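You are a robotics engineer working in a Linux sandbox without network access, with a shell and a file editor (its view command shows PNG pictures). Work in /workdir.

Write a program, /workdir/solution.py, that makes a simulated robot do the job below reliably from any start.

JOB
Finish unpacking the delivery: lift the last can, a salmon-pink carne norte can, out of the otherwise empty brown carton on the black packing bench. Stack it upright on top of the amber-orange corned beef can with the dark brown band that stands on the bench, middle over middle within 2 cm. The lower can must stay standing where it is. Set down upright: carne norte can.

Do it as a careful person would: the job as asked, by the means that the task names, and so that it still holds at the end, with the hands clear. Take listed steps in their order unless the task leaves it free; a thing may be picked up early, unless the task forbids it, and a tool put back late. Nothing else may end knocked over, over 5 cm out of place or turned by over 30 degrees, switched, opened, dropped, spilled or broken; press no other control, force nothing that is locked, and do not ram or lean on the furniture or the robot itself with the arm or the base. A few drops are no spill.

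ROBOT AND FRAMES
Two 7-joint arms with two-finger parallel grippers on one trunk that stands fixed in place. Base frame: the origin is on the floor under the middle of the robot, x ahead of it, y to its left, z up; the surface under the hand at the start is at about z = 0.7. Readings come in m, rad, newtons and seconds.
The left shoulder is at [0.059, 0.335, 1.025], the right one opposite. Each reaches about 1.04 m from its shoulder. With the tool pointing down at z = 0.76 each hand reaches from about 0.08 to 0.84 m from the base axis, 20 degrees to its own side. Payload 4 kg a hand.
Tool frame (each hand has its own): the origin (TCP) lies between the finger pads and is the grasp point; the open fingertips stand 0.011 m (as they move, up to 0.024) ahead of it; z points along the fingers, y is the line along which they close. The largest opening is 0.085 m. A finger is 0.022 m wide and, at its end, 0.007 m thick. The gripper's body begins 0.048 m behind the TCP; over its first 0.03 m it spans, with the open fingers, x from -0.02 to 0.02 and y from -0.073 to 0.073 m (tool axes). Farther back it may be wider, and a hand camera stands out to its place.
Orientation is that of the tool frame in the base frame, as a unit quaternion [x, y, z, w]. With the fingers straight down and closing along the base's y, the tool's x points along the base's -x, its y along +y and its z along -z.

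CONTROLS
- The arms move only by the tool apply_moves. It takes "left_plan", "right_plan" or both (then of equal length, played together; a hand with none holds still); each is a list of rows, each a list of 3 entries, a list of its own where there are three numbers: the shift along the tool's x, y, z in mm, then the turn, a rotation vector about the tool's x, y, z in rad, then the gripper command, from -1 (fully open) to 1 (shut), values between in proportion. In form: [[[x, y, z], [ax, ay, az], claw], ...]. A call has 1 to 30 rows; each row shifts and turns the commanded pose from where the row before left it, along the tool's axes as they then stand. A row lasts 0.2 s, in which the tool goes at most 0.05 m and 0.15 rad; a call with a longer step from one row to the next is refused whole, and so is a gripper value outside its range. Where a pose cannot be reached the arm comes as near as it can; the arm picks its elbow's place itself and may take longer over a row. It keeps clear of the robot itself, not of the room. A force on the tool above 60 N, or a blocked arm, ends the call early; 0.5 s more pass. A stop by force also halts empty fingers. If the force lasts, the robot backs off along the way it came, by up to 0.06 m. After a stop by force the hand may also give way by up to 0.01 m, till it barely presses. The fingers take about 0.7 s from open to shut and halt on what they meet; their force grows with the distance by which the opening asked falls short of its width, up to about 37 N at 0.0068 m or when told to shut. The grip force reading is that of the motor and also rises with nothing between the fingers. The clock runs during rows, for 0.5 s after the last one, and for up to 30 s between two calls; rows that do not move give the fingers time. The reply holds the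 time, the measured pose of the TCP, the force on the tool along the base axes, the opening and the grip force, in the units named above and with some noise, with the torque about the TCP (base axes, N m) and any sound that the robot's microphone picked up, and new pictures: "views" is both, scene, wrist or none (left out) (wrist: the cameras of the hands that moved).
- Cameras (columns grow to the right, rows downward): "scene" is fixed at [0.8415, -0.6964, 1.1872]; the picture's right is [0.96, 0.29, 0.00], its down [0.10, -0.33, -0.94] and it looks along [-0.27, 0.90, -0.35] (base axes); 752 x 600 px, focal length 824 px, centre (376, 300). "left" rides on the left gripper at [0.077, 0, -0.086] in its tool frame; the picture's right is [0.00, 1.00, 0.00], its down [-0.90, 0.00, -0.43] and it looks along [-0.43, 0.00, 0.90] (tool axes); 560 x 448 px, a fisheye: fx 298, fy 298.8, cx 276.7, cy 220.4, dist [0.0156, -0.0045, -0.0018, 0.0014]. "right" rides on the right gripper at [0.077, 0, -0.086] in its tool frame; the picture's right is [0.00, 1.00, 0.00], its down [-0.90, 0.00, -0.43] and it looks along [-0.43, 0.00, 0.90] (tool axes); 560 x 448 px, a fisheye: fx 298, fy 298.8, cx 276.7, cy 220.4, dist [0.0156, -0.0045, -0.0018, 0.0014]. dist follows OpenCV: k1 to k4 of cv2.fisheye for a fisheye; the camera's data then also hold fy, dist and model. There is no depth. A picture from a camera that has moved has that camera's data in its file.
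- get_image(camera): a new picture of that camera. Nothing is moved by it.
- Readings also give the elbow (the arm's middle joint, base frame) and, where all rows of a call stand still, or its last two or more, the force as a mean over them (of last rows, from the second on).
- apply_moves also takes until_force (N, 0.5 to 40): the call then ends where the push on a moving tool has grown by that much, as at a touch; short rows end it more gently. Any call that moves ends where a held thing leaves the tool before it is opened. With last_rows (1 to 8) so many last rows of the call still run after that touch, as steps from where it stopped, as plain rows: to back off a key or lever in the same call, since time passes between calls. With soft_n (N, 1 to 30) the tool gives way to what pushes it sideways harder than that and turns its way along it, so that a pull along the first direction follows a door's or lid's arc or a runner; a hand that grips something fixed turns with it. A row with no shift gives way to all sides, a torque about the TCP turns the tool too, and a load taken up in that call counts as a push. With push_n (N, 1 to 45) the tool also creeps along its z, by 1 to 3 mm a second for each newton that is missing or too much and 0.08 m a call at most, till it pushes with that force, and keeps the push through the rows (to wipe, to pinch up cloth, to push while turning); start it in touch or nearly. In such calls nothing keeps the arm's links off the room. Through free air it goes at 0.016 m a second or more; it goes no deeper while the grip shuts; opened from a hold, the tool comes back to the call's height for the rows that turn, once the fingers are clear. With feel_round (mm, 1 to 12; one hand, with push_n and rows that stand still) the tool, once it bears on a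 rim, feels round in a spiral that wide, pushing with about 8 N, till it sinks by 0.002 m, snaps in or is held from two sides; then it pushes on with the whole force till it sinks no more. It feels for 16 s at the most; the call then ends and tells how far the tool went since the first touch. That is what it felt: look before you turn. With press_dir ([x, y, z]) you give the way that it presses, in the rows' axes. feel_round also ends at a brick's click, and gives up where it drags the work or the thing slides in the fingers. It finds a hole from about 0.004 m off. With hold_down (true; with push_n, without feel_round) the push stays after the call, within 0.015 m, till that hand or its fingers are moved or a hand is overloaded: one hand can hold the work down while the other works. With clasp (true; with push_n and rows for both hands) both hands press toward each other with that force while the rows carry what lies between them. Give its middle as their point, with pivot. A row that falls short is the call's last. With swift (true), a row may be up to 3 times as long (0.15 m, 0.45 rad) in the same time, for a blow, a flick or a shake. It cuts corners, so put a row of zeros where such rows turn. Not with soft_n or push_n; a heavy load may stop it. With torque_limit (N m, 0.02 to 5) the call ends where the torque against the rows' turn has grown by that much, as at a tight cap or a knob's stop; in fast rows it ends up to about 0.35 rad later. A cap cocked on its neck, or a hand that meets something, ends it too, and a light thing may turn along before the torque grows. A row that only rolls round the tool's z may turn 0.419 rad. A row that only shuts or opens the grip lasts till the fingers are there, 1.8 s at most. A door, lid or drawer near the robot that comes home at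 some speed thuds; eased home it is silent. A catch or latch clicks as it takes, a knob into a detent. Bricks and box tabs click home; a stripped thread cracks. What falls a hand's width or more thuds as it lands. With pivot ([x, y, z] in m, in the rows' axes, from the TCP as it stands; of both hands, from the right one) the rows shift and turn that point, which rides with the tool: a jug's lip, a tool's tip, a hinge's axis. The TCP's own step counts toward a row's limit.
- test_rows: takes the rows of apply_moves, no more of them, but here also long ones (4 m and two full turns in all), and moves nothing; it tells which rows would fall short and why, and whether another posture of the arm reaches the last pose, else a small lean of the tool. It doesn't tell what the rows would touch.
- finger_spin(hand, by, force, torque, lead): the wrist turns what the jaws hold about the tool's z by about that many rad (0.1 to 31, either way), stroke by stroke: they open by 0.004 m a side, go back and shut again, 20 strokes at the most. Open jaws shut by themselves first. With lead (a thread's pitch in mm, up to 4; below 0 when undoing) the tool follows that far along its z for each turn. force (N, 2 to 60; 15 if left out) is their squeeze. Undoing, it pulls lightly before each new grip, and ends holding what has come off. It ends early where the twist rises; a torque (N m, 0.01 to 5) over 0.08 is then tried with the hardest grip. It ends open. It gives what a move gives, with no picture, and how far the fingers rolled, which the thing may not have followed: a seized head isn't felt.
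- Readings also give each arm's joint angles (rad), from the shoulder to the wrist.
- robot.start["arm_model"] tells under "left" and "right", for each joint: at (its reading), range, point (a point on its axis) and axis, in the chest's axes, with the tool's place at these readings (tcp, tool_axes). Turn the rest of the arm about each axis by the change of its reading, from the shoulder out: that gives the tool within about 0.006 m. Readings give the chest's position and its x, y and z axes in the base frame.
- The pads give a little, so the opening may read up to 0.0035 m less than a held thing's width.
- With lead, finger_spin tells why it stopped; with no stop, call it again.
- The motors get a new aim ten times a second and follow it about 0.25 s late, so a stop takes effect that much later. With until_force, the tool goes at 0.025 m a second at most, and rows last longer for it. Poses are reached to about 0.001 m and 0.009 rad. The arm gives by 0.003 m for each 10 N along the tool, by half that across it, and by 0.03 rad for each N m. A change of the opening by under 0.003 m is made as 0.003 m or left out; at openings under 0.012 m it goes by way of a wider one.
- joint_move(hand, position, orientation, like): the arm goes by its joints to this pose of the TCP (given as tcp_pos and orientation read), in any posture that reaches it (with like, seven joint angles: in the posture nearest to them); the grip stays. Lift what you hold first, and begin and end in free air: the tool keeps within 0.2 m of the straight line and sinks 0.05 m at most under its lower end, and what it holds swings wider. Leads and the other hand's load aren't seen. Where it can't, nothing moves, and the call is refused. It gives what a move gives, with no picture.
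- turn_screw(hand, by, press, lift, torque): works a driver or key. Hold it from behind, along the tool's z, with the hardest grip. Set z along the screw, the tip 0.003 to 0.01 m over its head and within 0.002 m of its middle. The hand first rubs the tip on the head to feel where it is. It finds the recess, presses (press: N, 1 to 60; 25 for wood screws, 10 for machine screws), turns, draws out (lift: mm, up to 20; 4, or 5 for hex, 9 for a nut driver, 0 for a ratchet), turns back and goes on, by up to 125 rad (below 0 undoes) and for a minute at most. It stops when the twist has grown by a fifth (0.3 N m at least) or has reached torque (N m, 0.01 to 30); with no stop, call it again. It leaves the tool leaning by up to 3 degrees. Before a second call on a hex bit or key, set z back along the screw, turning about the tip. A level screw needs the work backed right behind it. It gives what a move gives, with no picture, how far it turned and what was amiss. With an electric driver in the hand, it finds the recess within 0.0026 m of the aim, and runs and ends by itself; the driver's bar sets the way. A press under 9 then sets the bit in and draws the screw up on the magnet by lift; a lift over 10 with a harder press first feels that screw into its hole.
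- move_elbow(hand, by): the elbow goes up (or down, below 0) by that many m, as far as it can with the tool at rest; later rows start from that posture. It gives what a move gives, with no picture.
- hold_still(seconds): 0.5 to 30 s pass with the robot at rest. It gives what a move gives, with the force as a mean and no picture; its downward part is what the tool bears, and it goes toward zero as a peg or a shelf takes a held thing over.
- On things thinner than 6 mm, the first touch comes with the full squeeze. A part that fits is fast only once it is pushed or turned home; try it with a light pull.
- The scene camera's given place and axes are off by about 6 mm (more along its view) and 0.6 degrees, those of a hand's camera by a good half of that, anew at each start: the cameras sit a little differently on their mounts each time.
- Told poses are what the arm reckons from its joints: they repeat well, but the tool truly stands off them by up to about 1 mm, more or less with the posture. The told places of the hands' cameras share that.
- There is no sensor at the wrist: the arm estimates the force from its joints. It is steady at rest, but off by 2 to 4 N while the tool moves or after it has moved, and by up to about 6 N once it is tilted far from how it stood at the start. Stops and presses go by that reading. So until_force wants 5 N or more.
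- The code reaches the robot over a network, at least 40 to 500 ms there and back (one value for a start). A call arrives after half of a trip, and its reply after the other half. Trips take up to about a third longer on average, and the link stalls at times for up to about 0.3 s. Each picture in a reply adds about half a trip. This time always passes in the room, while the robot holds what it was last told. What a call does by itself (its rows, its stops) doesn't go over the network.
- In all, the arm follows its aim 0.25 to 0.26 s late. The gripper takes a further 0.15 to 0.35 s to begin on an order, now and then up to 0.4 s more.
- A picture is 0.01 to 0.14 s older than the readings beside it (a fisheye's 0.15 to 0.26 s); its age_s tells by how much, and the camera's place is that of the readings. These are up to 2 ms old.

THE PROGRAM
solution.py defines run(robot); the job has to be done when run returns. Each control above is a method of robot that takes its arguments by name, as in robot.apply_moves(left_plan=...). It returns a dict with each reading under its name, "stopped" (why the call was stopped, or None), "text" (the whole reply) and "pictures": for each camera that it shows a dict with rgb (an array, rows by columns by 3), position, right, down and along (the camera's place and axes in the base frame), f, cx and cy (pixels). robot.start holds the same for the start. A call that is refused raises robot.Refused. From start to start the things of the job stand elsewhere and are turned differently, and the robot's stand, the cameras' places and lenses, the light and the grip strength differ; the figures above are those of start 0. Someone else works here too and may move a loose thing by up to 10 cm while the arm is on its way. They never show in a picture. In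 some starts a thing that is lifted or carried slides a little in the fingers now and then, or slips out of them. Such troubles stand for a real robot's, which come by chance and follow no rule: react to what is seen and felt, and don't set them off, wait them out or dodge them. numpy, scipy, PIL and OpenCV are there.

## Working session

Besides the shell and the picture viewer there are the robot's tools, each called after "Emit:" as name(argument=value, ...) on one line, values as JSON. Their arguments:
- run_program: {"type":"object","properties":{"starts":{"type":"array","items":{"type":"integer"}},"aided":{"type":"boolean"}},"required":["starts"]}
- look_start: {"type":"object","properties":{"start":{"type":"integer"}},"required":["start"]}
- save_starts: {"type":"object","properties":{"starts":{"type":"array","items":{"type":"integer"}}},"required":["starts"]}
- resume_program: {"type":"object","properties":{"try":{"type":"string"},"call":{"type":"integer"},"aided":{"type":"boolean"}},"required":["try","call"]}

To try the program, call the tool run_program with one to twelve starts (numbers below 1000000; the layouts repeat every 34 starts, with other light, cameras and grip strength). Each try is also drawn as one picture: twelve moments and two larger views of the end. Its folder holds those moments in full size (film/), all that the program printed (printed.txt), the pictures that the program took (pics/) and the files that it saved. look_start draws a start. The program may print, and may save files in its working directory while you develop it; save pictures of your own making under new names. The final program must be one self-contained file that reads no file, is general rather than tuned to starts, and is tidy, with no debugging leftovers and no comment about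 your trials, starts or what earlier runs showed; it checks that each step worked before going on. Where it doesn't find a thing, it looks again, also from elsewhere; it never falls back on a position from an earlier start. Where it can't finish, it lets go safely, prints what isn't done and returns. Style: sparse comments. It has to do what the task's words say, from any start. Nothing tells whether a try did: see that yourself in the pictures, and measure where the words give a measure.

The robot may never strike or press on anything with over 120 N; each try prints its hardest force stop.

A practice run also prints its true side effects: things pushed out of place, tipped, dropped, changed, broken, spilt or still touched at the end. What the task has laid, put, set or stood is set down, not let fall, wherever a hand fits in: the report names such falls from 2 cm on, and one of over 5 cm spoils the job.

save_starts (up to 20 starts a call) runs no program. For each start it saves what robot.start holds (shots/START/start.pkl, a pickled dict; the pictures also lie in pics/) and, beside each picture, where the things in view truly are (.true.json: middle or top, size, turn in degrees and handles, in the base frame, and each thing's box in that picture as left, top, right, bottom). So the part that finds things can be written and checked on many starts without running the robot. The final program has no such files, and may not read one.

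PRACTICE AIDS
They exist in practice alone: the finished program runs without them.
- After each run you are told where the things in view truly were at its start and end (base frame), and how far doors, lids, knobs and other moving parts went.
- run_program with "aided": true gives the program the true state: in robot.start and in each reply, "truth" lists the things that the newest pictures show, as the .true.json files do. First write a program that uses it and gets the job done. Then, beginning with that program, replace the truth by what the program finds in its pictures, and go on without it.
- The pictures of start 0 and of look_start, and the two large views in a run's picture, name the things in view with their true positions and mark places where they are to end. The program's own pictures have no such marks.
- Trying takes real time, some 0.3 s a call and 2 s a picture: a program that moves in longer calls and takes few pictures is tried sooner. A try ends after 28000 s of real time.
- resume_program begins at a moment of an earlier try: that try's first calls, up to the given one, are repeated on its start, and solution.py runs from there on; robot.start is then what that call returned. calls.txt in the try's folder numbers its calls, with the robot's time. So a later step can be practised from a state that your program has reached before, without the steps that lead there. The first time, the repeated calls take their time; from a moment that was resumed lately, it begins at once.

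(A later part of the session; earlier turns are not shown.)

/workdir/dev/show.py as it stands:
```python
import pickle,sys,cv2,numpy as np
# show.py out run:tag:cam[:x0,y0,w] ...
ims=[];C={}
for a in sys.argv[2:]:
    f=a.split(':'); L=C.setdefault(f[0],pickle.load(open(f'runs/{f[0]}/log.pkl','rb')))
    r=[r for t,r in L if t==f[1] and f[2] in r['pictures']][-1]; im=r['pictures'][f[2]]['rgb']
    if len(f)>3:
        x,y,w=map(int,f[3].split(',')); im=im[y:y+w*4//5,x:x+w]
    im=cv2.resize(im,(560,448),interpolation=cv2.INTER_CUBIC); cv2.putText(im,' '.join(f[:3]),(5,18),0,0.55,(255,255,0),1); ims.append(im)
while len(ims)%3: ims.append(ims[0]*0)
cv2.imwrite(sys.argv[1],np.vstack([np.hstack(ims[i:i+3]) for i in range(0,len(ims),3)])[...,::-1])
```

Emit:
run_program(starts=[1,15,17,18,19,20,21,22], aided=true)

```text
start 1: the program ran to its end; ended at 112 s after 49 calls; force stops 0; side effects: can top tipped; picture: runs/011_start1/film.png
truly, at the start (base frame, m): carne norte can middle [0.933, 0.008, 0.748], turned -90.0 degrees; corned beef can middle [0.618, 0.152, 0.744], turned 54.0 degrees; corn chip bag middle [0.748, 0.395, 0.887], turned 101.0 degrees; corn chip bag middle [0.746, 0.405, 0.846], turned 90.0 degrees; cheese puff bag middle [0.731, 0.488, 0.877], turned -97.0 degrees; snack carton front flap middle [0.666, 0.493, 0.792], turned to 250.0 degrees (shut 0.0, open 130.0); tomato sardine can middle [0.61, -0.13, 0.744], turned -90.0 degrees; cracker bag middle [0.763, 0.42, 0.813], turned -76.0 degrees; snack carton right flap middle [0.812, 0.256, 0.843], turned to 184.0 degrees (shut 0.0, open 130.0); wafer bag middle [0.734, 0.594, 0.896], turned -101.0 degrees; choco bite bag middle [0.753, 0.534, 0.839], turned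 169.0 degrees; mackerel can middle [0.565, 0.54, 0.744], turned -71.0 degrees; choco bite bag middle [0.764, 0.352, 0.751], turned -82.0 degrees; can carton left flap middle [0.888, 0.198, 0.904], turned to 118.0 degrees (shut 0.0, open 130.0); choco bite bag middle [0.874, 0.467, 0.912], turned 128.0 degrees; cheese puff bag middle [0.865, 0.396, 0.846], turned 85.0 degrees
truly, at the end (base frame, m): carne norte can middle [0.724, 0.018, 0.727], turned -111.0 degrees; corned beef can middle [0.618, 0.152, 0.744], turned 54.0 degrees; corn chip bag middle [0.748, 0.395, 0.887], turned 101.0 degrees; cheese puff bag middle [0.731, 0.488, 0.877], turned -97.0 degrees; corn chip bag middle [0.746, 0.405, 0.846], turned 90.0 degrees; wafer bag middle [0.734, 0.594, 0.896], turned -101.0 degrees; snack carton front flap middle [0.666, 0.493, 0.792], turned to 250.0 degrees (shut 0.0, open 130.0); choco bite bag middle [0.753, 0.534, 0.839], turned 169.0 degrees; cracker bag middle [0.763, 0.42, 0.813], turned -76.0 degrees; mackerel can middle [0.565, 0.54, 0.744], turned -71.0 degrees; milk candy bag middle [0.749, 0.602, 0.863], turned -14.0 degrees; choco bite bag middle [0.874, 0.467, 0.912], turned 128.0 degrees; snack carton right flap middle [0.812, 0.256, 0.843], turned to 184.0 degrees (shut 0.0, open 130.0)
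truly, parts that move: snack carton front flap turns from 0 (shut) to 130 (open) degrees: 250 at the start, 250 to 250 on the way, 250 at the end; snack carton right flap turns from 0 (shut) to 130 (open) degrees: 184 at the start, 184 to 184 on the way, 184 at the end; can carton left flap turns from 0 (shut) to 130 (open) degrees: 118 at the start, 118 to 118 on the way, 118 at the end; can carton front flap turns from 0 (shut) to 130 (open) degrees: 252 at the start, 252 to 258 on the way, 258 at the end; can carton right flap turns from 0 (shut) to 130 (open) degrees: 232 at the start, 232 to 232 on the way, 232 at the end; can carton back flap turns from 0 (shut) to 130 (open) degrees: 106 at the start, 105.9 to 106 on the way, 105.9 at the end
Not done: the carne norte can is not stacked, as no standing carne norte can is in sight.

start 15: the program ran to its end; ended at 157 s after 110 calls; force stops 0; side effects: none; picture: runs/011_start15/film.png
truly, at the start (base frame, m): carne norte can middle [0.883, 0.008, 0.748], turned -90.0 degrees; corned beef can middle [0.641, 0.03, 0.744], turned 85.0 degrees; tomato sardine can middle [0.56, -0.13, 0.744], turned -90.0 degrees; corn chip bag middle [0.698, 0.395, 0.887], turned 101.0 degrees; corn chip bag middle [0.696, 0.405, 0.846], turned 90.0 degrees; cheese puff bag middle [0.681, 0.488, 0.877], turned -97.0 degrees; snack carton right flap middle [0.762, 0.256, 0.843], turned to 184.0 degrees (shut 0.0, open 130.0); can carton front flap middle [0.744, 0.0, 0.833], turned to 252.0 degrees (shut 0.0, open 130.0); cracker bag middle [0.713, 0.42, 0.813], turned -76.0 degrees; snack carton front flap middle [0.616, 0.493, 0.792], turned to 250.0 degrees (shut 0.0, open 130.0); can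 carton left flap middle [0.838, 0.198, 0.904], turned to 118.0 degrees (shut 0.0, open 130.0); can carton right flap middle [0.867, -0.183, 0.838], turned to 232.0 degrees (shut 0.0, open 130.0); choco bite bag middle [0.714, 0.353, 0.751], turned -82.0 degrees; choco bite bag middle [0.843, 0.355, 0.876], turned -107.0 degrees; wafer bag middle [0.684, 0.594, 0.896], turned -101.0 degrees; cheese puff bag middle [0.815, 0.396, 0.846], turned 85.0 degrees
truly, at the end (base frame, m): carne norte can middle [0.883, 0.008, 0.748], turned -90.0 degrees; corned beef can middle [0.641, 0.03, 0.744], turned 85.0 degrees; can carton left flap middle [0.838, 0.198, 0.904], turned to 118.0 degrees (shut 0.0, open 130.0); can carton back flap middle [0.944, 0.029, 0.916], turned to 106.0 degrees (shut 0.0, open 130.0); can carton front flap middle [0.744, 0.0, 0.833], turned to 252.0 degrees (shut 0.0, open 130.0); menudo can middle [1.02, 0.02, 1.03], turned -112.0 degrees; corn oil sardine can middle [1.018, 0.077, 0.946], turned -20.0 degrees; fried sardine can middle [1.018, 0.131, 0.946], turned -50.0 degrees; hot sardine can middle [1.02, 0.02, 0.946], turned -98.0 degrees; snack carton right flap middle [0.762, 0.256, 0.843], turned to 184.0 degrees (shut 0.0, open 130.0); chili sardine can middle [1.019, -0.035, 1.034], turned 48.0 degrees; large tuna can middle [1.018, 0.187, 1.037], turned -24.0 degrees; corn oil sardine can middle [1.019, -0.035, 0.946], turned -82.0 degrees; squid can middle [1.018, 0.187, 0.946], turned -35.0 degrees; can carton middle [0.84, -0.005, 0.786], turned -90.0 degrees; corn oil sardine can middle [1.065, 0.103, 1.03], turned -134.0 degrees
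truly, parts that move: snack carton right flap turns from 0 (shut) to 130 (open) degrees: 184 at the start, 184 to 184 on the way, 184 at the end; can carton front flap turns from 0 (shut) to 130 (open) degrees: 252 at the start, 252 to 252 on the way, 252 at the end; snack carton front flap turns from 0 (shut) to 130 (open) degrees: 250 at the start, 250 to 250 on the way, 250 at the end; can carton left flap turns from 0 (shut) to 130 (open) degrees: 118 at the start, 118 to 118 on the way, 118 at the end; can carton right flap turns from 0 (shut) to 130 (open) degrees: 232 at the start, 232 to 232 on the way, 232 at the end; can carton back flap turns from 0 (shut) to 130 (open) degrees: 106 at the start, 106 to 106 on the way, 106 at the end
Not done: the carne norte can is not stacked, as the carne norte can could not be brought onto the corned beef can.

start 17: the program ran to its end; ended at 66 s after 34 calls; force stops 0; side effects: none; picture: runs/011_start17/film.png
truly, at the start (base frame, m): carne norte can middle [0.883, 0.008, 0.748], turned -90.0 degrees; corned beef can middle [0.64, 0.0, 0.744], turned -16.0 degrees; tomato sardine can middle [0.56, -0.13, 0.744], turned -90.0 degrees; can carton front flap middle [0.744, 0.0, 0.833], turned to 252.0 degrees (shut 0.0, open 130.0); corn chip bag middle [0.698, 0.395, 0.887], turned 101.0 degrees; can carton right flap middle [0.867, -0.183, 0.838], turned to 232.0 degrees (shut 0.0, open 130.0); snack carton right flap middle [0.762, 0.256, 0.843], turned to 184.0 degrees (shut 0.0, open 130.0); corn chip bag middle [0.696, 0.405, 0.846], turned 90.0 degrees; can carton left flap middle [0.838, 0.198, 0.904], turned to 118.0 degrees (shut 0.0, open 130.0)
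truly, at the end (base frame, m): carne norte can middle [0.638, 0.0, 0.828], turned -80.0 degrees; corned beef can middle [0.639, -0.001, 0.744], turned -16.0 degrees; can carton front flap middle [0.744, 0.0, 0.833], turned to 252.0 degrees (shut 0.0, open 130.0); tomato sardine can middle [0.56, -0.13, 0.744], turned -90.0 degrees; can carton left flap middle [0.838, 0.198, 0.904], turned to 118.0 degrees (shut 0.0, open 130.0); can carton back flap middle [0.944, 0.029, 0.916], turned to 106.0 degrees (shut 0.0, open 130.0); snack carton right flap middle [0.762, 0.256, 0.843], turned to 184.0 degrees (shut 0.0, open 130.0); can carton middle [0.84, -0.005, 0.786], turned -90.0 degrees; can carton right flap middle [0.867, -0.183, 0.838], turned to 232.0 degrees (shut 0.0, open 130.0); menudo can middle [1.02, 0.02, 1.03], turned -112.0 degrees; chili sardine can middle [1.019, -0.035, 1.034], turned 48.0 degrees; hot sardine can middle [1.02, 0.02, 0.946], turned -98.0 degrees; corn oil sardine can middle [1.019, -0.035, 0.946], turned -82.0 degrees; afritada can middle [1.021, -0.091, 1.03], turned -142.0 degrees; corn oil sardine can middle [1.018, 0.077, 0.946], turned -20.0 degrees; spanish sardine can middle [1.021, -0.091, 0.946], turned -40.0 degrees
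truly, parts that move: can carton front flap turns from 0 (shut) to 130 (open) degrees: 252 at the start, 252 to 252 on the way, 252 at the end; can carton right flap turns from 0 (shut) to 130 (open) degrees: 232 at the start, 232 to 232 on the way, 232 at the end; snack carton right flap turns from 0 (shut) to 130 (open) degrees: 184 at the start, 184 to 184 on the way, 184 at the end; can carton left flap turns from 0 (shut) to 130 (open) degrees: 118 at the start, 118 to 118 on the way, 118 at the end; snack carton front flap turns from 0 (shut) to 130 (open) degrees: 250 at the start, 250 to 250 on the way, 250 at the end; can carton back flap turns from 0 (shut) to 130 (open) degrees: 106 at the start, 106 to 106 on the way, 106 at the end
Done: the carne norte can stands on the corned beef can.

start 18: the program ran to its end; ended at 66 s after 34 calls; force stops 0; side effects: can top tipped; picture: runs/011_start18/film.png
truly, at the start (base frame, m): carne norte can middle [0.883, 0.008, 0.748], turned -90.0 degrees; corned beef can middle [0.478, 0.076, 0.744], turned -173.0 degrees; corn chip bag middle [0.698, 0.395, 0.887], turned 101.0 degrees; tomato sardine can middle [0.56, -0.13, 0.744], turned -90.0 degrees; corn chip bag middle [0.696, 0.405, 0.846], turned 90.0 degrees; snack carton right flap middle [0.762, 0.256, 0.843], turned to 184.0 degrees (shut 0.0, open 130.0); cheese puff bag middle [0.681, 0.488, 0.877], turned -97.0 degrees; cracker bag middle [0.713, 0.421, 0.813], turned -76.0 degrees; choco bite bag middle [0.714, 0.353, 0.751], turned -82.0 degrees; can carton front flap middle [0.744, 0.001, 0.833], turned to 252.0 degrees (shut 0.0, open 130.0); snack carton front flap middle [0.616, 0.493, 0.792], turned to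 250.0 degrees (shut 0.0, open 130.0); can carton left flap middle [0.838, 0.199, 0.904], turned to 118.0 degrees (shut 0.0, open 130.0); choco bite bag middle [0.843, 0.356, 0.876], turned -107.0 degrees; cheese puff bag middle [0.815, 0.396, 0.846], turned 85.0 degrees; mackerel can middle [0.515, 0.54, 0.744], turned -71.0 degrees; can carton right flap middle [0.867, -0.182, 0.838], turned to 232.0 degrees (shut 0.0, open 130.0)
truly, at the end (base frame, m): carne norte can middle [0.577, 0.117, 0.727], turned -140.0 degrees; corned beef can middle [0.478, 0.076, 0.744], turned -173.0 degrees; corn chip bag middle [0.698, 0.395, 0.887], turned 101.0 degrees; cheese puff bag middle [0.681, 0.488, 0.877], turned -97.0 degrees; corn chip bag middle [0.696, 0.405, 0.846], turned 90.0 degrees; wafer bag middle [0.684, 0.594, 0.896], turned -101.0 degrees; snack carton front flap middle [0.616, 0.493, 0.792], turned to 250.0 degrees (shut 0.0, open 130.0); cracker bag middle [0.713, 0.421, 0.813], turned -76.0 degrees; milk candy bag middle [0.699, 0.602, 0.863], turned -14.0 degrees; choco bite bag middle [0.824, 0.468, 0.912], turned 128.0 degrees; mackerel can middle [0.515, 0.54, 0.744], turned -71.0 degrees; snack carton right flap middle [0.762, 0.256, 0.843], turned to 184.0 degrees (shut 0.0, open 130.0); cheese puff bag middle [0.815, 0.396, 0.846], turned 85.0 degrees; choco bite bag middle [0.843, 0.356, 0.876], turned -107.0 degrees; prawn cracker bag middle [0.715, 0.585, 0.803], turned 104.0 degrees; choco bite bag middle [0.714, 0.353, 0.751], turned -82.0 degrees
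truly, parts that move: snack carton right flap turns from 0 (shut) to 130 (open) degrees: 184 at the start, 184 to 184 on the way, 184 at the end; can carton front flap turns from 0 (shut) to 130 (open) degrees: 252 at the start, 252 to 252 on the way, 252 at the end; snack carton front flap turns from 0 (shut) to 130 (open) degrees: 250 at the start, 250 to 250 on the way, 250 at the end; can carton left flap turns from 0 (shut) to 130 (open) degrees: 118 at the start, 118 to 118 on the way, 118 at the end; can carton right flap turns from 0 (shut) to 130 (open) degrees: 232 at the start, 232 to 232 on the way, 232 at the end; can carton back flap turns from 0 (shut) to 130 (open) degrees: 106 at the start, 106 to 106 on the way, 106 at the end
Not done: the carne norte can is not stacked, as no standing carne norte can is in sight.

start 19: the program ran to its end; ended at 72 s after 34 calls; force stops 0; side effects: none; picture: runs/011_start19/film.png
truly, at the start (base frame, m): carne norte can middle [0.883, -0.042, 0.748], turned -90.0 degrees; corned beef can middle [0.661, -0.167, 0.744], turned 165.0 degrees; corn chip bag middle [0.698, 0.345, 0.887], turned 101.0 degrees; corn chip bag middle [0.696, 0.355, 0.846], turned 90.0 degrees; snack carton right flap middle [0.762, 0.206, 0.843], turned to 184.0 degrees (shut 0.0, open 130.0); cheese puff bag middle [0.681, 0.438, 0.877], turned -97.0 degrees; cracker bag middle [0.713, 0.37, 0.813], turned -76.0 degrees; tomato sardine can middle [0.56, -0.18, 0.744], turned -90.0 degrees; choco bite bag middle [0.714, 0.303, 0.751], turned -82.0 degrees; snack carton front flap middle [0.616, 0.443, 0.792], turned to 250.0 degrees (shut 0.0, open 130.0); can carton left flap middle [0.838, 0.148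, 0.904], turned to 118.0 degrees (shut 0.0, open 130.0); can carton front flap middle [0.744, -0.05, 0.833], turned to 252.0 degrees (shut 0.0, open 130.0); choco bite bag middle [0.843, 0.305, 0.876], turned -107.0 degrees; cheese puff bag middle [0.815, 0.346, 0.846], turned 85.0 degrees; mackerel can middle [0.515, 0.49, 0.744], turned -71.0 degrees; choco bite bag middle [0.824, 0.417, 0.912], turned 128.0 degrees
truly, at the end (base frame, m): carne norte can middle [0.66, -0.168, 0.828], turned -111.0 degrees; corned beef can middle [0.661, -0.168, 0.744], turned 164.0 degrees; can carton front flap middle [0.744, -0.05, 0.833], turned to 252.0 degrees (shut 0.0, open 130.0); can carton right flap middle [0.867, -0.233, 0.838], turned to 232.0 degrees (shut 0.0, open 130.0); tomato sardine can middle [0.56, -0.18, 0.744], turned -90.0 degrees; can carton left flap middle [0.838, 0.148, 0.904], turned to 118.0 degrees (shut 0.0, open 130.0); snack carton right flap middle [0.762, 0.206, 0.843], turned to 184.0 degrees (shut 0.0, open 130.0); can carton back flap middle [0.944, -0.021, 0.916], turned to 106.0 degrees (shut 0.0, open 130.0); can carton middle [0.84, -0.055, 0.786], turned -90.0 degrees; meat loaf can middle [1.02, -0.196, 1.03], turned -15.0 degrees; afritada can middle [1.021, -0.141, 1.03], turned -142.0 degrees; smoked sardine can middle [1.02, -0.196, 0.946], turned -152.0 degrees; corn chip bag middle [0.698, 0.345, 0.887], turned 101.0 degrees; chili sardine can middle [1.019, -0.085, 1.034], turned 48.0 degrees; spanish sardine can middle [1.021, -0.141, 0.946], turned -40.0 degrees; corn oil sardine can middle [1.019, -0.085, 0.946], turned -82.0 degrees
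truly, parts that move: snack carton right flap turns from 0 (shut) to 130 (open) degrees: 184 at the start, 184 to 184 on the way, 184 at the end; snack carton front flap turns from 0 (shut) to 130 (open) degrees: 250 at the start, 250 to 250 on the way, 250 at the end; can carton left flap turns from 0 (shut) to 130 (open) degrees: 118 at the start, 118 to 118 on the way, 118 at the end; can carton front flap turns from 0 (shut) to 130 (open) degrees: 252 at the start, 252 to 252 on the way, 252 at the end; can carton right flap turns from 0 (shut) to 130 (open) degrees: 232 at the start, 232 to 232 on the way, 232 at the end; can carton back flap turns from 0 (shut) to 130 (open) degrees: 106 at the start, 106 to 106 on the way, 106 at the end
Done: the carne norte can stands on the corned beef can.

start 20: the program ran to its end; ended at 118 s after 81 calls; force stops 0; side effects: none; picture: runs/011_start20/film.png
truly, at the start (base frame, m): carne norte can middle [0.883, -0.042, 0.748], turned -90.0 degrees; corned beef can middle [0.651, -0.184, 0.744], turned -125.0 degrees; tomato sardine can middle [0.56, -0.18, 0.744], turned -90.0 degrees; can carton right flap middle [0.867, -0.233, 0.838], turned to 232.0 degrees (shut 0.0, open 130.0); corn chip bag middle [0.698, 0.345, 0.887], turned 101.0 degrees; can carton front flap middle [0.744, -0.05, 0.833], turned to 252.0 degrees (shut 0.0, open 130.0); snack carton right flap middle [0.762, 0.206, 0.843], turned to 184.0 degrees (shut 0.0, open 130.0); corn chip bag middle [0.696, 0.355, 0.846], turned 90.0 degrees; can carton left flap middle [0.838, 0.148, 0.904], turned to 118.0 degrees (shut 0.0, open 130.0); cheese puff bag middle [0.681, 0.438, 0.877], turned -97.0 degrees;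 cracker bag middle [0.713, 0.37, 0.813], turned -76.0 degrees; choco bite bag middle [0.714, 0.303, 0.751], turned -82.0 degrees; snack carton front flap middle [0.616, 0.443, 0.792], turned to 250.0 degrees (shut 0.0, open 130.0)
truly, at the end (base frame, m): carne norte can middle [0.883, -0.042, 0.748], turned -90.0 degrees; corned beef can middle [0.651, -0.184, 0.744], turned -125.0 degrees; corn chip bag middle [0.698, 0.345, 0.887], turned 101.0 degrees; cheese puff bag middle [0.681, 0.438, 0.877], turned -97.0 degrees; corn chip bag middle [0.696, 0.355, 0.846], turned 90.0 degrees; can carton right flap middle [0.867, -0.233, 0.838], turned to 232.0 degrees (shut 0.0, open 130.0); wafer bag middle [0.684, 0.544, 0.896], turned -101.0 degrees; snack carton front flap middle [0.616, 0.443, 0.792], turned to 250.0 degrees (shut 0.0, open 130.0); tomato sardine can middle [0.56, -0.18, 0.744], turned -90.0 degrees; choco bite bag middle [0.824, 0.417, 0.912], turned 128.0 degrees; choco bite bag middle [0.703, 0.484, 0.839], turned 169.0 degrees; snack carton right flap middle [0.762, 0.206, 0.843], turned to 184.0 degrees (shut 0.0, open 130.0); milk candy bag middle [0.699, 0.552, 0.863], turned -14.0 degrees; cheese puff bag middle [0.815, 0.346, 0.846], turned 85.0 degrees; choco bite bag middle [0.843, 0.305, 0.876], turned -107.0 degrees; can carton left flap middle [0.838, 0.148, 0.904], turned to 118.0 degrees (shut 0.0, open 130.0)
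truly, parts that move: can carton right flap turns from 0 (shut) to 130 (open) degrees: 232 at the start, 232 to 232 on the way, 232 at the end; can carton front flap turns from 0 (shut) to 130 (open) degrees: 252 at the start, 252 to 252 on the way, 252 at the end; snack carton right flap turns from 0 (shut) to 130 (open) degrees: 184 at the start, 184 to 184 on the way, 184 at the end; can carton left flap turns from 0 (shut) to 130 (open) degrees: 118 at the start, 118 to 118 on the way, 118 at the end; snack carton front flap turns from 0 (shut) to 130 (open) degrees: 250 at the start, 250 to 250 on the way, 250 at the end
Not done: the carne norte can is not stacked, as the carne norte can could not be brought onto the corned beef can.

start 21: the program ran to its end; ended at 68 s after 35 calls; force stops 0; side effects: none; picture: runs/011_start21/film.png
truly, at the start (base frame, m): carne norte can middle [0.883, -0.042, 0.748], turned -90.0 degrees; corned beef can middle [0.477, 0.0, 0.744], turned 167.0 degrees; corn chip bag middle [0.698, 0.345, 0.887], turned 101.0 degrees; tomato sardine can middle [0.56, -0.18, 0.744], turned -90.0 degrees; corn chip bag middle [0.696, 0.355, 0.846], turned 90.0 degrees; cheese puff bag middle [0.681, 0.438, 0.877], turned -97.0 degrees; snack carton right flap middle [0.762, 0.206, 0.843], turned to 184.0 degrees (shut 0.0, open 130.0); cracker bag middle [0.713, 0.37, 0.813], turned -76.0 degrees; snack carton front flap middle [0.616, 0.443, 0.792], turned to 250.0 degrees (shut 0.0, open 130.0); can carton front flap middle [0.744, -0.05, 0.833], turned to 252.0 degrees (shut 0.0, open 130.0); can carton left flap middle [0.838, 0.148, 0.904], turned to 118.0 degrees (shut 0.0, open 130.0); choco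 bite bag middle [0.714, 0.303, 0.751], turned -82.0 degrees; choco bite bag middle [0.843, 0.305, 0.876], turned -107.0 degrees; choco bite bag middle [0.703, 0.484, 0.839], turned 169.0 degrees; cheese puff bag middle [0.815, 0.346, 0.846], turned 85.0 degrees; wafer bag middle [0.684, 0.544, 0.896], turned -101.0 degrees
truly, at the end (base frame, m): carne norte can middle [0.476, -0.001, 0.828], turned -100.0 degrees; corned beef can middle [0.477, -0.001, 0.744], turned 167.0 degrees; corn chip bag middle [0.698, 0.345, 0.887], turned 101.0 degrees; can carton front flap middle [0.744, -0.05, 0.833], turned to 252.0 degrees (shut 0.0, open 130.0); tomato sardine can middle [0.56, -0.18, 0.744], turned -90.0 degrees; corn chip bag middle [0.696, 0.355, 0.846], turned 90.0 degrees; snack carton right flap middle [0.762, 0.206, 0.843], turned to 184.0 degrees (shut 0.0, open 130.0); cheese puff bag middle [0.681, 0.438, 0.877], turned -97.0 degrees; snack carton front flap middle [0.616, 0.443, 0.792], turned to 250.0 degrees (shut 0.0, open 130.0); cracker bag middle [0.713, 0.37, 0.813], turned -76.0 degrees; choco bite bag middle [0.714, 0.303, 0.751], turned -82.0 degrees; can carton left flap middle [0.838, 0.148, 0.904], turned to 118.0 degrees (shut 0.0, open 130.0); mackerel can middle [0.515, 0.49, 0.744], turned -71.0 degrees; cracker bag middle [0.723, 0.346, 0.736], turned -106.0 degrees; choco bite bag middle [0.703, 0.484, 0.839], turned 169.0 degrees; cheese puff bag middle [0.815, 0.346, 0.846], turned 85.0 degrees
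truly, parts that move: snack carton right flap turns from 0 (shut) to 130 (open) degrees: 184 at the start, 184 to 184 on the way, 184 at the end; snack carton front flap turns from 0 (shut) to 130 (open) degrees: 250 at the start, 250 to 250 on the way, 250 at the end; can carton front flap turns from 0 (shut) to 130 (open) degrees: 252 at the start, 252 to 252 on the way, 252 at the end; can carton left flap turns from 0 (shut) to 130 (open) degrees: 118 at the start, 118 to 118 on the way, 118 at the end; can carton right flap turns from 0 (shut) to 130 (open) degrees: 232 at the start, 232 to 232 on the way, 232 at the end; can carton back flap turns from 0 (shut) to 130 (open) degrees: 106 at the start, 106 to 106 on the way, 106 at the end
Done: the carne norte can stands on the corned beef can.

start 22: the program ran to its end; ended at 74 s after 34 calls; force stops 0; side effects: none; picture: runs/011_start22/film.png
truly, at the start (base frame, m): carne norte can middle [0.883, 0.008, 0.748], turned -90.0 degrees; corned beef can middle [0.676, -0.069, 0.744], turned 14.0 degrees; tomato sardine can middle [0.56, -0.13, 0.744], turned -90.0 degrees; can carton front flap middle [0.744, 0.0, 0.833], turned to 252.0 degrees (shut 0.0, open 130.0); corn chip bag middle [0.698, 0.395, 0.887], turned 101.0 degrees; snack carton right flap middle [0.762, 0.256, 0.843], turned to 184.0 degrees (shut 0.0, open 130.0); can carton right flap middle [0.867, -0.183, 0.838], turned to 232.0 degrees (shut 0.0, open 130.0); corn chip bag middle [0.696, 0.405, 0.846], turned 90.0 degrees; can carton left flap middle [0.838, 0.198, 0.904], turned to 118.0 degrees (shut 0.0, open 130.0)
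truly, at the end (base frame, m): carne norte can middle [0.675, -0.068, 0.828], turned -76.0 degrees; corned beef can middle [0.676, -0.069, 0.744], turned 14.0 degrees; can carton front flap middle [0.744, 0.0, 0.833], turned to 252.0 degrees (shut 0.0, open 130.0); can carton right flap middle [0.867, -0.183, 0.838], turned to 232.0 degrees (shut 0.0, open 130.0); can carton back flap middle [0.944, 0.029, 0.916], turned to 106.0 degrees (shut 0.0, open 130.0); tomato sardine can middle [0.56, -0.13, 0.744], turned -90.0 degrees; can carton middle [0.841, -0.005, 0.786], turned -90.0 degrees; can carton left flap middle [0.838, 0.199, 0.904], turned to 118.0 degrees (shut 0.0, open 130.0); chili sardine can middle [1.019, -0.035, 1.034], turned 48.0 degrees; afritada can middle [1.021, -0.091, 1.03], turned -142.0 degrees; meat loaf can middle [1.02, -0.146, 1.03], turned -15.0 degrees; corn oil sardine can middle [1.019, -0.035, 0.946], turned -82.0 degrees; spanish sardine can middle [1.021, -0.091, 0.946], turned -40.0 degrees; menudo can middle [1.02, 0.02, 1.03], turned -112.0 degrees; smoked sardine can middle [1.02, -0.146, 0.946], turned -152.0 degrees; hot sardine can middle [1.02, 0.02, 0.946], turned -98.0 degrees
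truly, parts that move: can carton front flap turns from 0 (shut) to 130 (open) degrees: 252 at the start, 252 to 252 on the way, 252 at the end; snack carton right flap turns from 0 (shut) to 130 (open) degrees: 184 at the start, 184 to 184 on the way, 184 at the end; can carton right flap turns from 0 (shut) to 130 (open) degrees: 232 at the start, 232 to 232 on the way, 232 at the end; can carton left flap turns from 0 (shut) to 130 (open) degrees: 118 at the start, 118 to 118 on the way, 118 at the end; snack carton front flap turns from 0 (shut) to 130 (open) degrees: 250 at the start, 250 to 250 on the way, 250 at the end; can carton back flap turns from 0 (shut) to 130 (open) degrees: 106 at the start, 106 to 106 on the way, 106 at the end
Done: the carne norte can stands on the corned beef can.
```

```bash
cd /workdir; for s in 1 18; do echo == $s; cut -c1-220 runs/011_start$s/out.txt; done; for s in 15 20; do echo == $s; head -12 runs/011_start$s/out.txt | cut -c1-220; done
```

```text
== 1
  7    10s survey [ 0.6  1.1 -0.6] [ 0.4  0.7 -0. ] 0.3 [[0.62 0.15] 'bbb--bb' [0.57 0.54] 'ooooo' [0.61 -0.13] 'oo--' [0.93 0.01] 'occo'] | [933   8 748] t0 b [618 152]
  7    10s plan_grip 'left' -35 44 -0.008 [5.1] | [933   8 748] t0 b [618 152]
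  9    19s plan_grip 'left' -35 44 -0.008 [4.8] | [933   8 748] t0 b [618 152]
 13    31s approach True | [933   8 748] t0 b [618 152]
 15    35s take True [ 0.9  0.3 -0.5] [-0.1 -0.   0.3] 0.0527 | [933   8 748] t0 b [618 152]
   stop in carry call 17 stopped in row 12 (left hand): the held thing left the tool; the commanded pose is now the measured one [0.6638, 0.065, 0.9853] [0.5001, -0.3993, 1.1204] [-0.7, -1.1, 1.5] [0.0, 1.0, -2.1]
 17    42s carry False False False False | [743 -74 744] t179 b [618 152]
 17    42s stack False | [743 -74 744] t179 b [618 152]
 22    47s survey [ 0.1  0.4 -2.1] [0.4 0.5 0.4] 0.26 [[0.62 0.15] 'bbb--bb-bb' [0.57 0.54] 'ooooooo' [0.61 -0.13] 'oo---o' [0.93 0.01] 'occo---' [0.74 -0.07] 'occ'] | [743 -74 744] t180 b [618 152]
 22    47s plan_grip 'left' 0 24 -0.025 [13.1] | [743 -74 744] t180 b [618 152]
 24    56s plan_grip 'left' 0 24 -0.025 [13.] | [743 -74 744] t180 b [618 152]
 28    69s approach True | [743 -74 744] t180 b [618 152]
 30    73s take True [ 1.   1.3 -2.6] [-0.1  0.1 -0.2] 0.0524 | [743 -75 744] t180 b [618 152]
   stop in carry call 32 stopped in row 9 (left hand): the held thing left the tool; the commanded pose is now the measured one [0.616, 0.0791, 0.9667] [0.4987, -0.3996, 1.1204] [0.2, 0.9, 0.1] [-1.5, 2.2, -1.3]
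 32    80s carry False False False False | [724  18 727] t90 b [618 152]
 32    80s stack False | [724  18 727] t90 b [618 152]
== 18
  7     9s survey [ 0.7  1.4 -0.1] [0.5 1.1 0.3] 0.37 [[0.48 0.08] 'bb-b-' [0.51 0.54] 'oo' [0.56 -0.13] 'oo--o' [0.88 0.01] 'cccc' [0.95 -0.27] 'oo' [0.99 -0.24] 'o'] | [883   8 748] t0 b [478  76]
  7     9s plan_grip 'left' -25 31 -0.025 [10.3] | [883   8 748] t0 b [478  76]
  9    17s plan_grip 'left' -25 31 -0.025 [10.4] | [883   8 748] t0 b [478  76]
 13    28s approach True | [883   8 748] t0 b [478  76]
 15    32s take True [ 0.5  0.4 -0.1] [ 0.2 -0.  -0.4] 0.0528 | [883   9 748] t0 b [478  76]
   stop in carry call 17 stopped in row 12 (left hand): the held thing left the tool; the commanded pose is now the measured one [0.612, 0.0454, 0.9689] [0.4993, -0.3999, 1.1195] [-1.2, 1.6, 0.5] [-1.5, -0.5, 0.5]
 17    39s carry False False False False | [577 117 727] t90 b [478  76]
 17    39s stack False | [577 117 727] t90 b [478  76]
== 15
  7     9s survey [-0.8  0.  -0.1] [-1.  -0.4 -0. ] 0.34 [[0.64 0.03] 'bbbbbb' [0.51 0.54] 'oooo' [0.56 -0.13] 'oo--o' [0.88 0.01] 'occo'] | [883   8 748] t0 b [641  30]
  7     9s plan_grip 'left' -30 31 -0.025 [10.8] | [883   8 748] t0 b [641  30]
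  9    16s plan_grip 'left' -30 31 -0.025 [11.1] | [883   8 748] t0 b [641  30]
 14    21s approach True | [883   8 748] t0 b [641  30]
 16    24s take False [-1.3 -0.4 -0. ] [-1.4  1.   3. ] 0.0 | [883   8 748] t0 b [641  30]
 20    27s survey [-1.1 -0.  -0.1] [-1.1 -0.3 -0.1] 0.34 [[0.64 0.03] 'bbbbbbbbb' [0.51 0.54] 'ooooo' [0.56 -0.13] 'oo--o-o' [0.88 0.01] 'occo---' [0.88 0.01] 'cco'] | [883   8 748] t0 b [641  30]
 20    27s plan_grip 'left' -25 32 -0.025 [10.6] | [883   8 748] t0 b [641  30]
 22    33s plan_grip 'left' -25 32 -0.025 [11.3] | [883   8 748] t0 b [641  30]
 27    39s approach True | [883   8 748] t0 b [641  30]
 29    42s take False [-1.4 -0.3 -0.1] [-1.6  1.6  3. ] 0.0 | [883   8 748] t0 b [641  30]
 34    46s survey [-1.  -0.2 -0. ] [-1.2 -0.3 -0.1] 0.34 [[0.64 0.03] 'bbbbbbbbbbbb' [0.51 0.54] 'oooooo' [0.56 -0.13] 'oo--o-o-o' [0.88 0.01] 'occo---' [0.88 0.01] 'cco---' [0.88 0.01] 'cco'] | [883   8 748] t0 b [641  
 34    46s plan_grip 'left' -25 32 -0.025 [10.7] | [883   8 748] t0 b [641  30]
== 20
  7     6s survey [ 0.7 -0.7 -0. ] [ 0.6 -1.5 -0.1] 0.22 [[0.65 -0.19] 'bbbbbb' [0.52 0.49] 'o' [0.88 -0.04] 'obbbbo' [0.56 -0.18] 'o--o'] | [883 -42 748] t0 b [ 651 -184]
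  7     6s plan_grip 'right' 30 30 -0.025 [8.6] | [883 -42 748] t0 b [ 651 -184]
  9    12s plan_grip 'right' 30 30 -0.025 [8.4] | [883 -42 748] t0 b [ 651 -184]
 12    18s approach False | [883 -42 748] t0 b [ 651 -184]
 17    22s survey [ 0.7 -0.8 -0. ] [ 0.7 -1.5 -0.1] 0.27 [[0.65 -0.19] 'bbbbbbbb' [0.52 0.49] 'oo' [0.88 -0.04] 'obbbbob' [0.56 -0.18] 'o--o-o' [0.88 -0.04] 'bbo'] | [883 -42 748] t0 b [ 651 -184]
 17    22s plan_grip 'right' 30 30 -0.025 [8.6] | [883 -42 748] t0 b [ 651 -184]
 19    28s plan_grip 'right' 30 30 -0.025 [8.4] | [883 -42 748] t0 b [ 651 -184]
 22    35s approach False | [883 -42 748] t0 b [ 651 -184]
 28    41s survey [ 1.  -0.6  0. ] [ 0.7 -1.5 -0.1] 0.28 [[0.65 -0.19] 'bbbbbbbbbb' [0.52 0.49] 'ooo' [0.88 -0.04] 'obbbbob' [0.56 -0.18] 'o--o-oo' [0.88 -0.04] 'bbob' [0.88 -0.04] 'bo'] | [883 -42 748] t0 b [ 651 -184]
 28    41s plan_grip 'right' 30 30 -0.025 [8.3] | [883 -42 748] t0 b [ 651 -184]
 30    47s plan_grip 'right' 30 30 -0.025 [9.9] | [883 -42 748] t0 b [ 651 -184]
 33    53s approach False | [883 -42 748] t0 b [ 651 -184]
```

View /workdir/runs/011_start18/film.png

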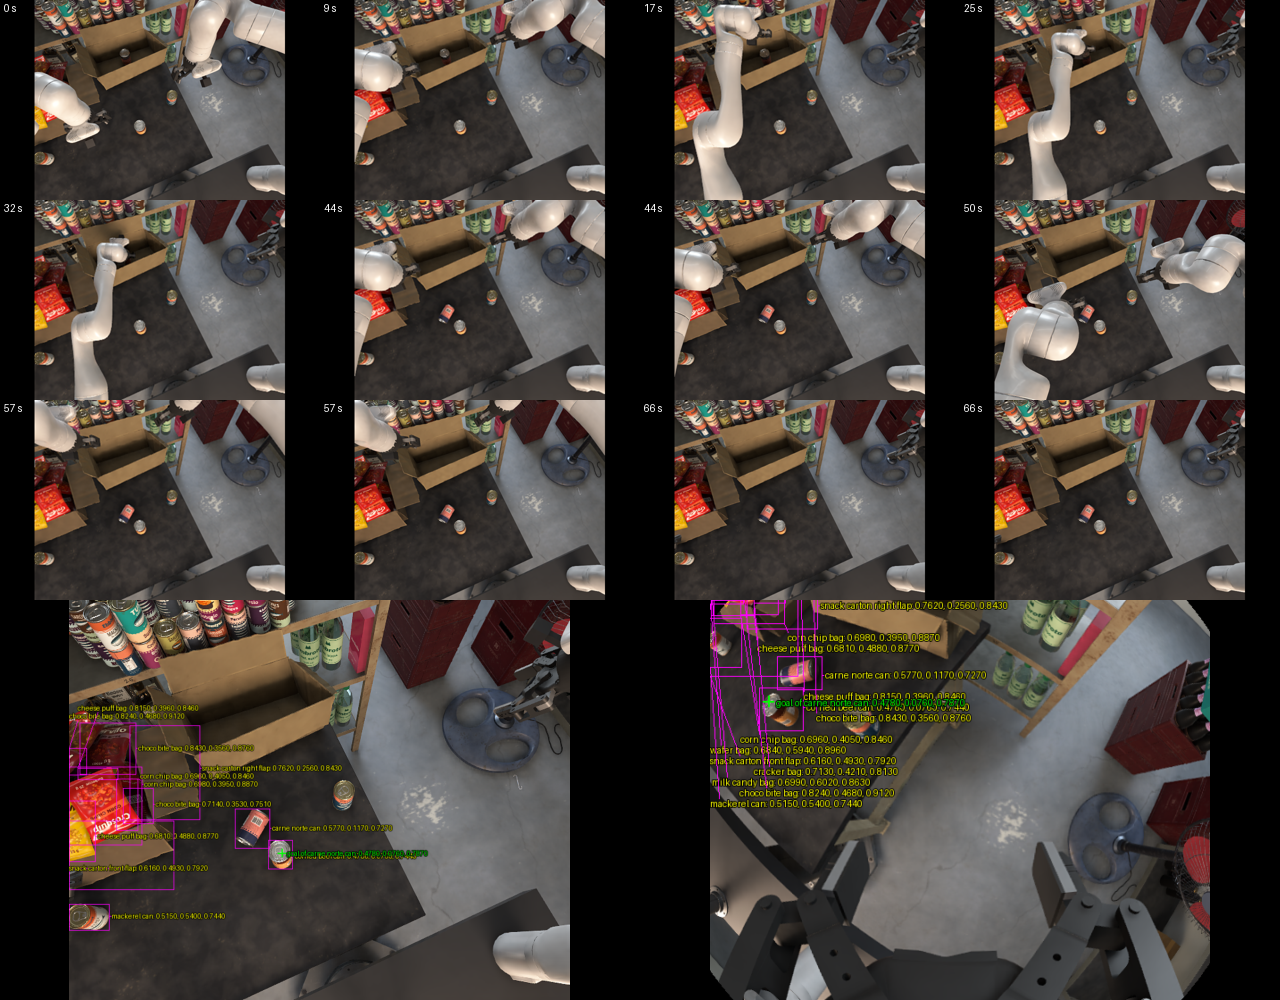

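```bash
cd /workdir; cat dev/trace.py; python dev/trace.py 011_start15 left 8 17; sed -n 8,17p runs/011_start15/calls.txt | cut -c1-400; python dev/trace.py 011_start20 right 8 13;  sed -n 8,14p runs/011_start20/calls.txt | cut -c1-400; python dev/show.py dev/m0.png 011_start20:approach9:right 011_start20:approach12:right 011_start20:survey5:right 011_start15:approach9:left 011_start15:approach12:left 011_start15:approach14:left
```

```text
import sys,pickle,numpy as np
from scipy.spatial.transform import Rotation as Rot
np.set_printoptions(suppress=True,precision=1,linewidth=200)
L=pickle.load(open(f'runs/{sys.argv[1]}/log.pkl','rb')); h=sys.argv[2]; last=None
for i,(tag,r) in enumerate(L):
    if h+'_tcp_pos' in r: last=r
    if not int(sys.argv[3])<=i<=int(sys.argv[4]): continue
    p=np.array(last[h+'_tcp_pos']); R=Rot.from_quat(last[h+'_orientation']).as_matrix()
    c=[t for t in r.get('truth',[]) if t['name']=='carne norte can']
    print(tag,list(r.get('pictures',{})),p*1000,'tilt %.1f'%np.degrees(np.arccos(-R[2,2])),last[h+'_force'],last[h+'_grip_width'],last[h+'_grasp_force'],(r.get('stopped') or '')[:18],*([(np.array(c[0]['centre'])-p)@R*1000,c[0]['tilt']] if c else []))
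move8 [] [ 779.5   74.5 1062.8] tilt 30.4 [-0.9, 0.7, -0.1] 0.0752 0.0  [-55.1  22.5 332.7] 0
approach9 ['left'] [ 779.5   74.5 1062.8] tilt 30.4 [-0.9, 0.7, -0.1] 0.0752 0.0  [-55.1  22.5 332.7] 0
move10 [] [ 781.    73.9 1060.5] tilt 30.4 [0.2, 0.7, -0.1] 0.0752 0.0  [-55.4  22.5 329.9] 0
approach11 ['left'] [ 781.    73.9 1060.5] tilt 30.4 [0.2, 0.7, -0.1] 0.0752 0.0  [-55.4  22.5 329.9] 0
move12 [] [ 788.2   70.8 1042.7] tilt 30.7 [-0.8, 0.4, -0.5] 0.0752 0.1  [-54.6  20.5 310.4] 0
move13 [] [ 788.1   70.7 1020.1] tilt 30.6 [-1.5, 0.8, -1.1] 0.0752 0.0  [-42.6  19.9 291.1] 0
approach14 ['left'] [ 788.1   70.7 1020.1] tilt 30.6 [-1.5, 0.8, -1.1] 0.0752 0.0  [-42.6  19.9 291.1] 0
take15 ['left'] [ 788.1   70.7 1020.1] tilt 30.6 [-1.5, 0.8, -1.1] 0.0752 0.0  [-42.6  19.9 291.1] 0
move16 [] [ 788.1   70.6 1020.4] tilt 30.7 [-1.5, 0.9, -1.2] 0.0 31.6  [-43.3  19.9 291.3] 0
move17 [] [ 639.7  200.3 1099.8] tilt 28.0 [-1.2, 0.9, -1.1] 0.0847 0.0  [ 50.5 193.3 424.3] 0
8 15.8 s apply_moves
9 15.9 s get_image
10 17.3 s apply_moves
11 17.4 s get_image
12 19.2 s apply_moves
13 21.1 s apply_moves
14 21.2 s get_image
15 21.4 s get_image
16 24.2 s apply_moves
17 26.8 s apply_moves
move8 [] [ 548.1 -299.2 1034.2] tilt 0.6 [0.5, -1.3, -0.9] 0.0752 0.0  [-62.2 414.8 290.4] 0
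approach9 ['right'] [ 548.1 -299.2 1034.2] tilt 0.6 [0.5, -1.3, -0.9] 0.0752 0.0  [-62.2 414.8 290.4] 0
move10 [] [ 548.1 -299.2 1034.2] tilt 0.6 [0.4, -1.3, -0.8] 0.0752 0.1  [-62.2 414.8 290.4] 0
move11 [] [ 579.3 -324.2  939.8] tilt 0.6 [0.2, -1.1, 0.6] 0.0752 0.1  [-22.7 412.1 195.8] 0
approach12 ['right'] [ 579.3 -324.2  939.8] tilt 0.6 [0.2, -1.1, 0.6] 0.0752 0.1  [-22.7 412.1 195.8] 0
move13 [] [ 576.8 -325.3 1019.9] tilt 0.8 [0.3, -0.8, -0.3] 0.0752 0.0  [-25.3 413.  277. ] 0
8 11.5 s apply_moves
9 11.7 s get_image
10 13.2 s apply_moves
11 18.3 s apply_moves
12 18.6 s get_image
13 21.1 s apply_moves
14 22.5 s apply_movesTraceback (most recent call last):
  File "/workdir/dev/show.py", line 6, in <module>
    r=[r for t,r in L if t==f[1] and f[2] in r['pictures']][-1]; im=r['pictures'][f[2]]['rgb']
      ~~~~~~~~~~~~~~~~~~~~~~~~~~~~~~~~~~~~~~~~~~~~~~~~~~~~~^^^^
IndexError: list index out of range
```

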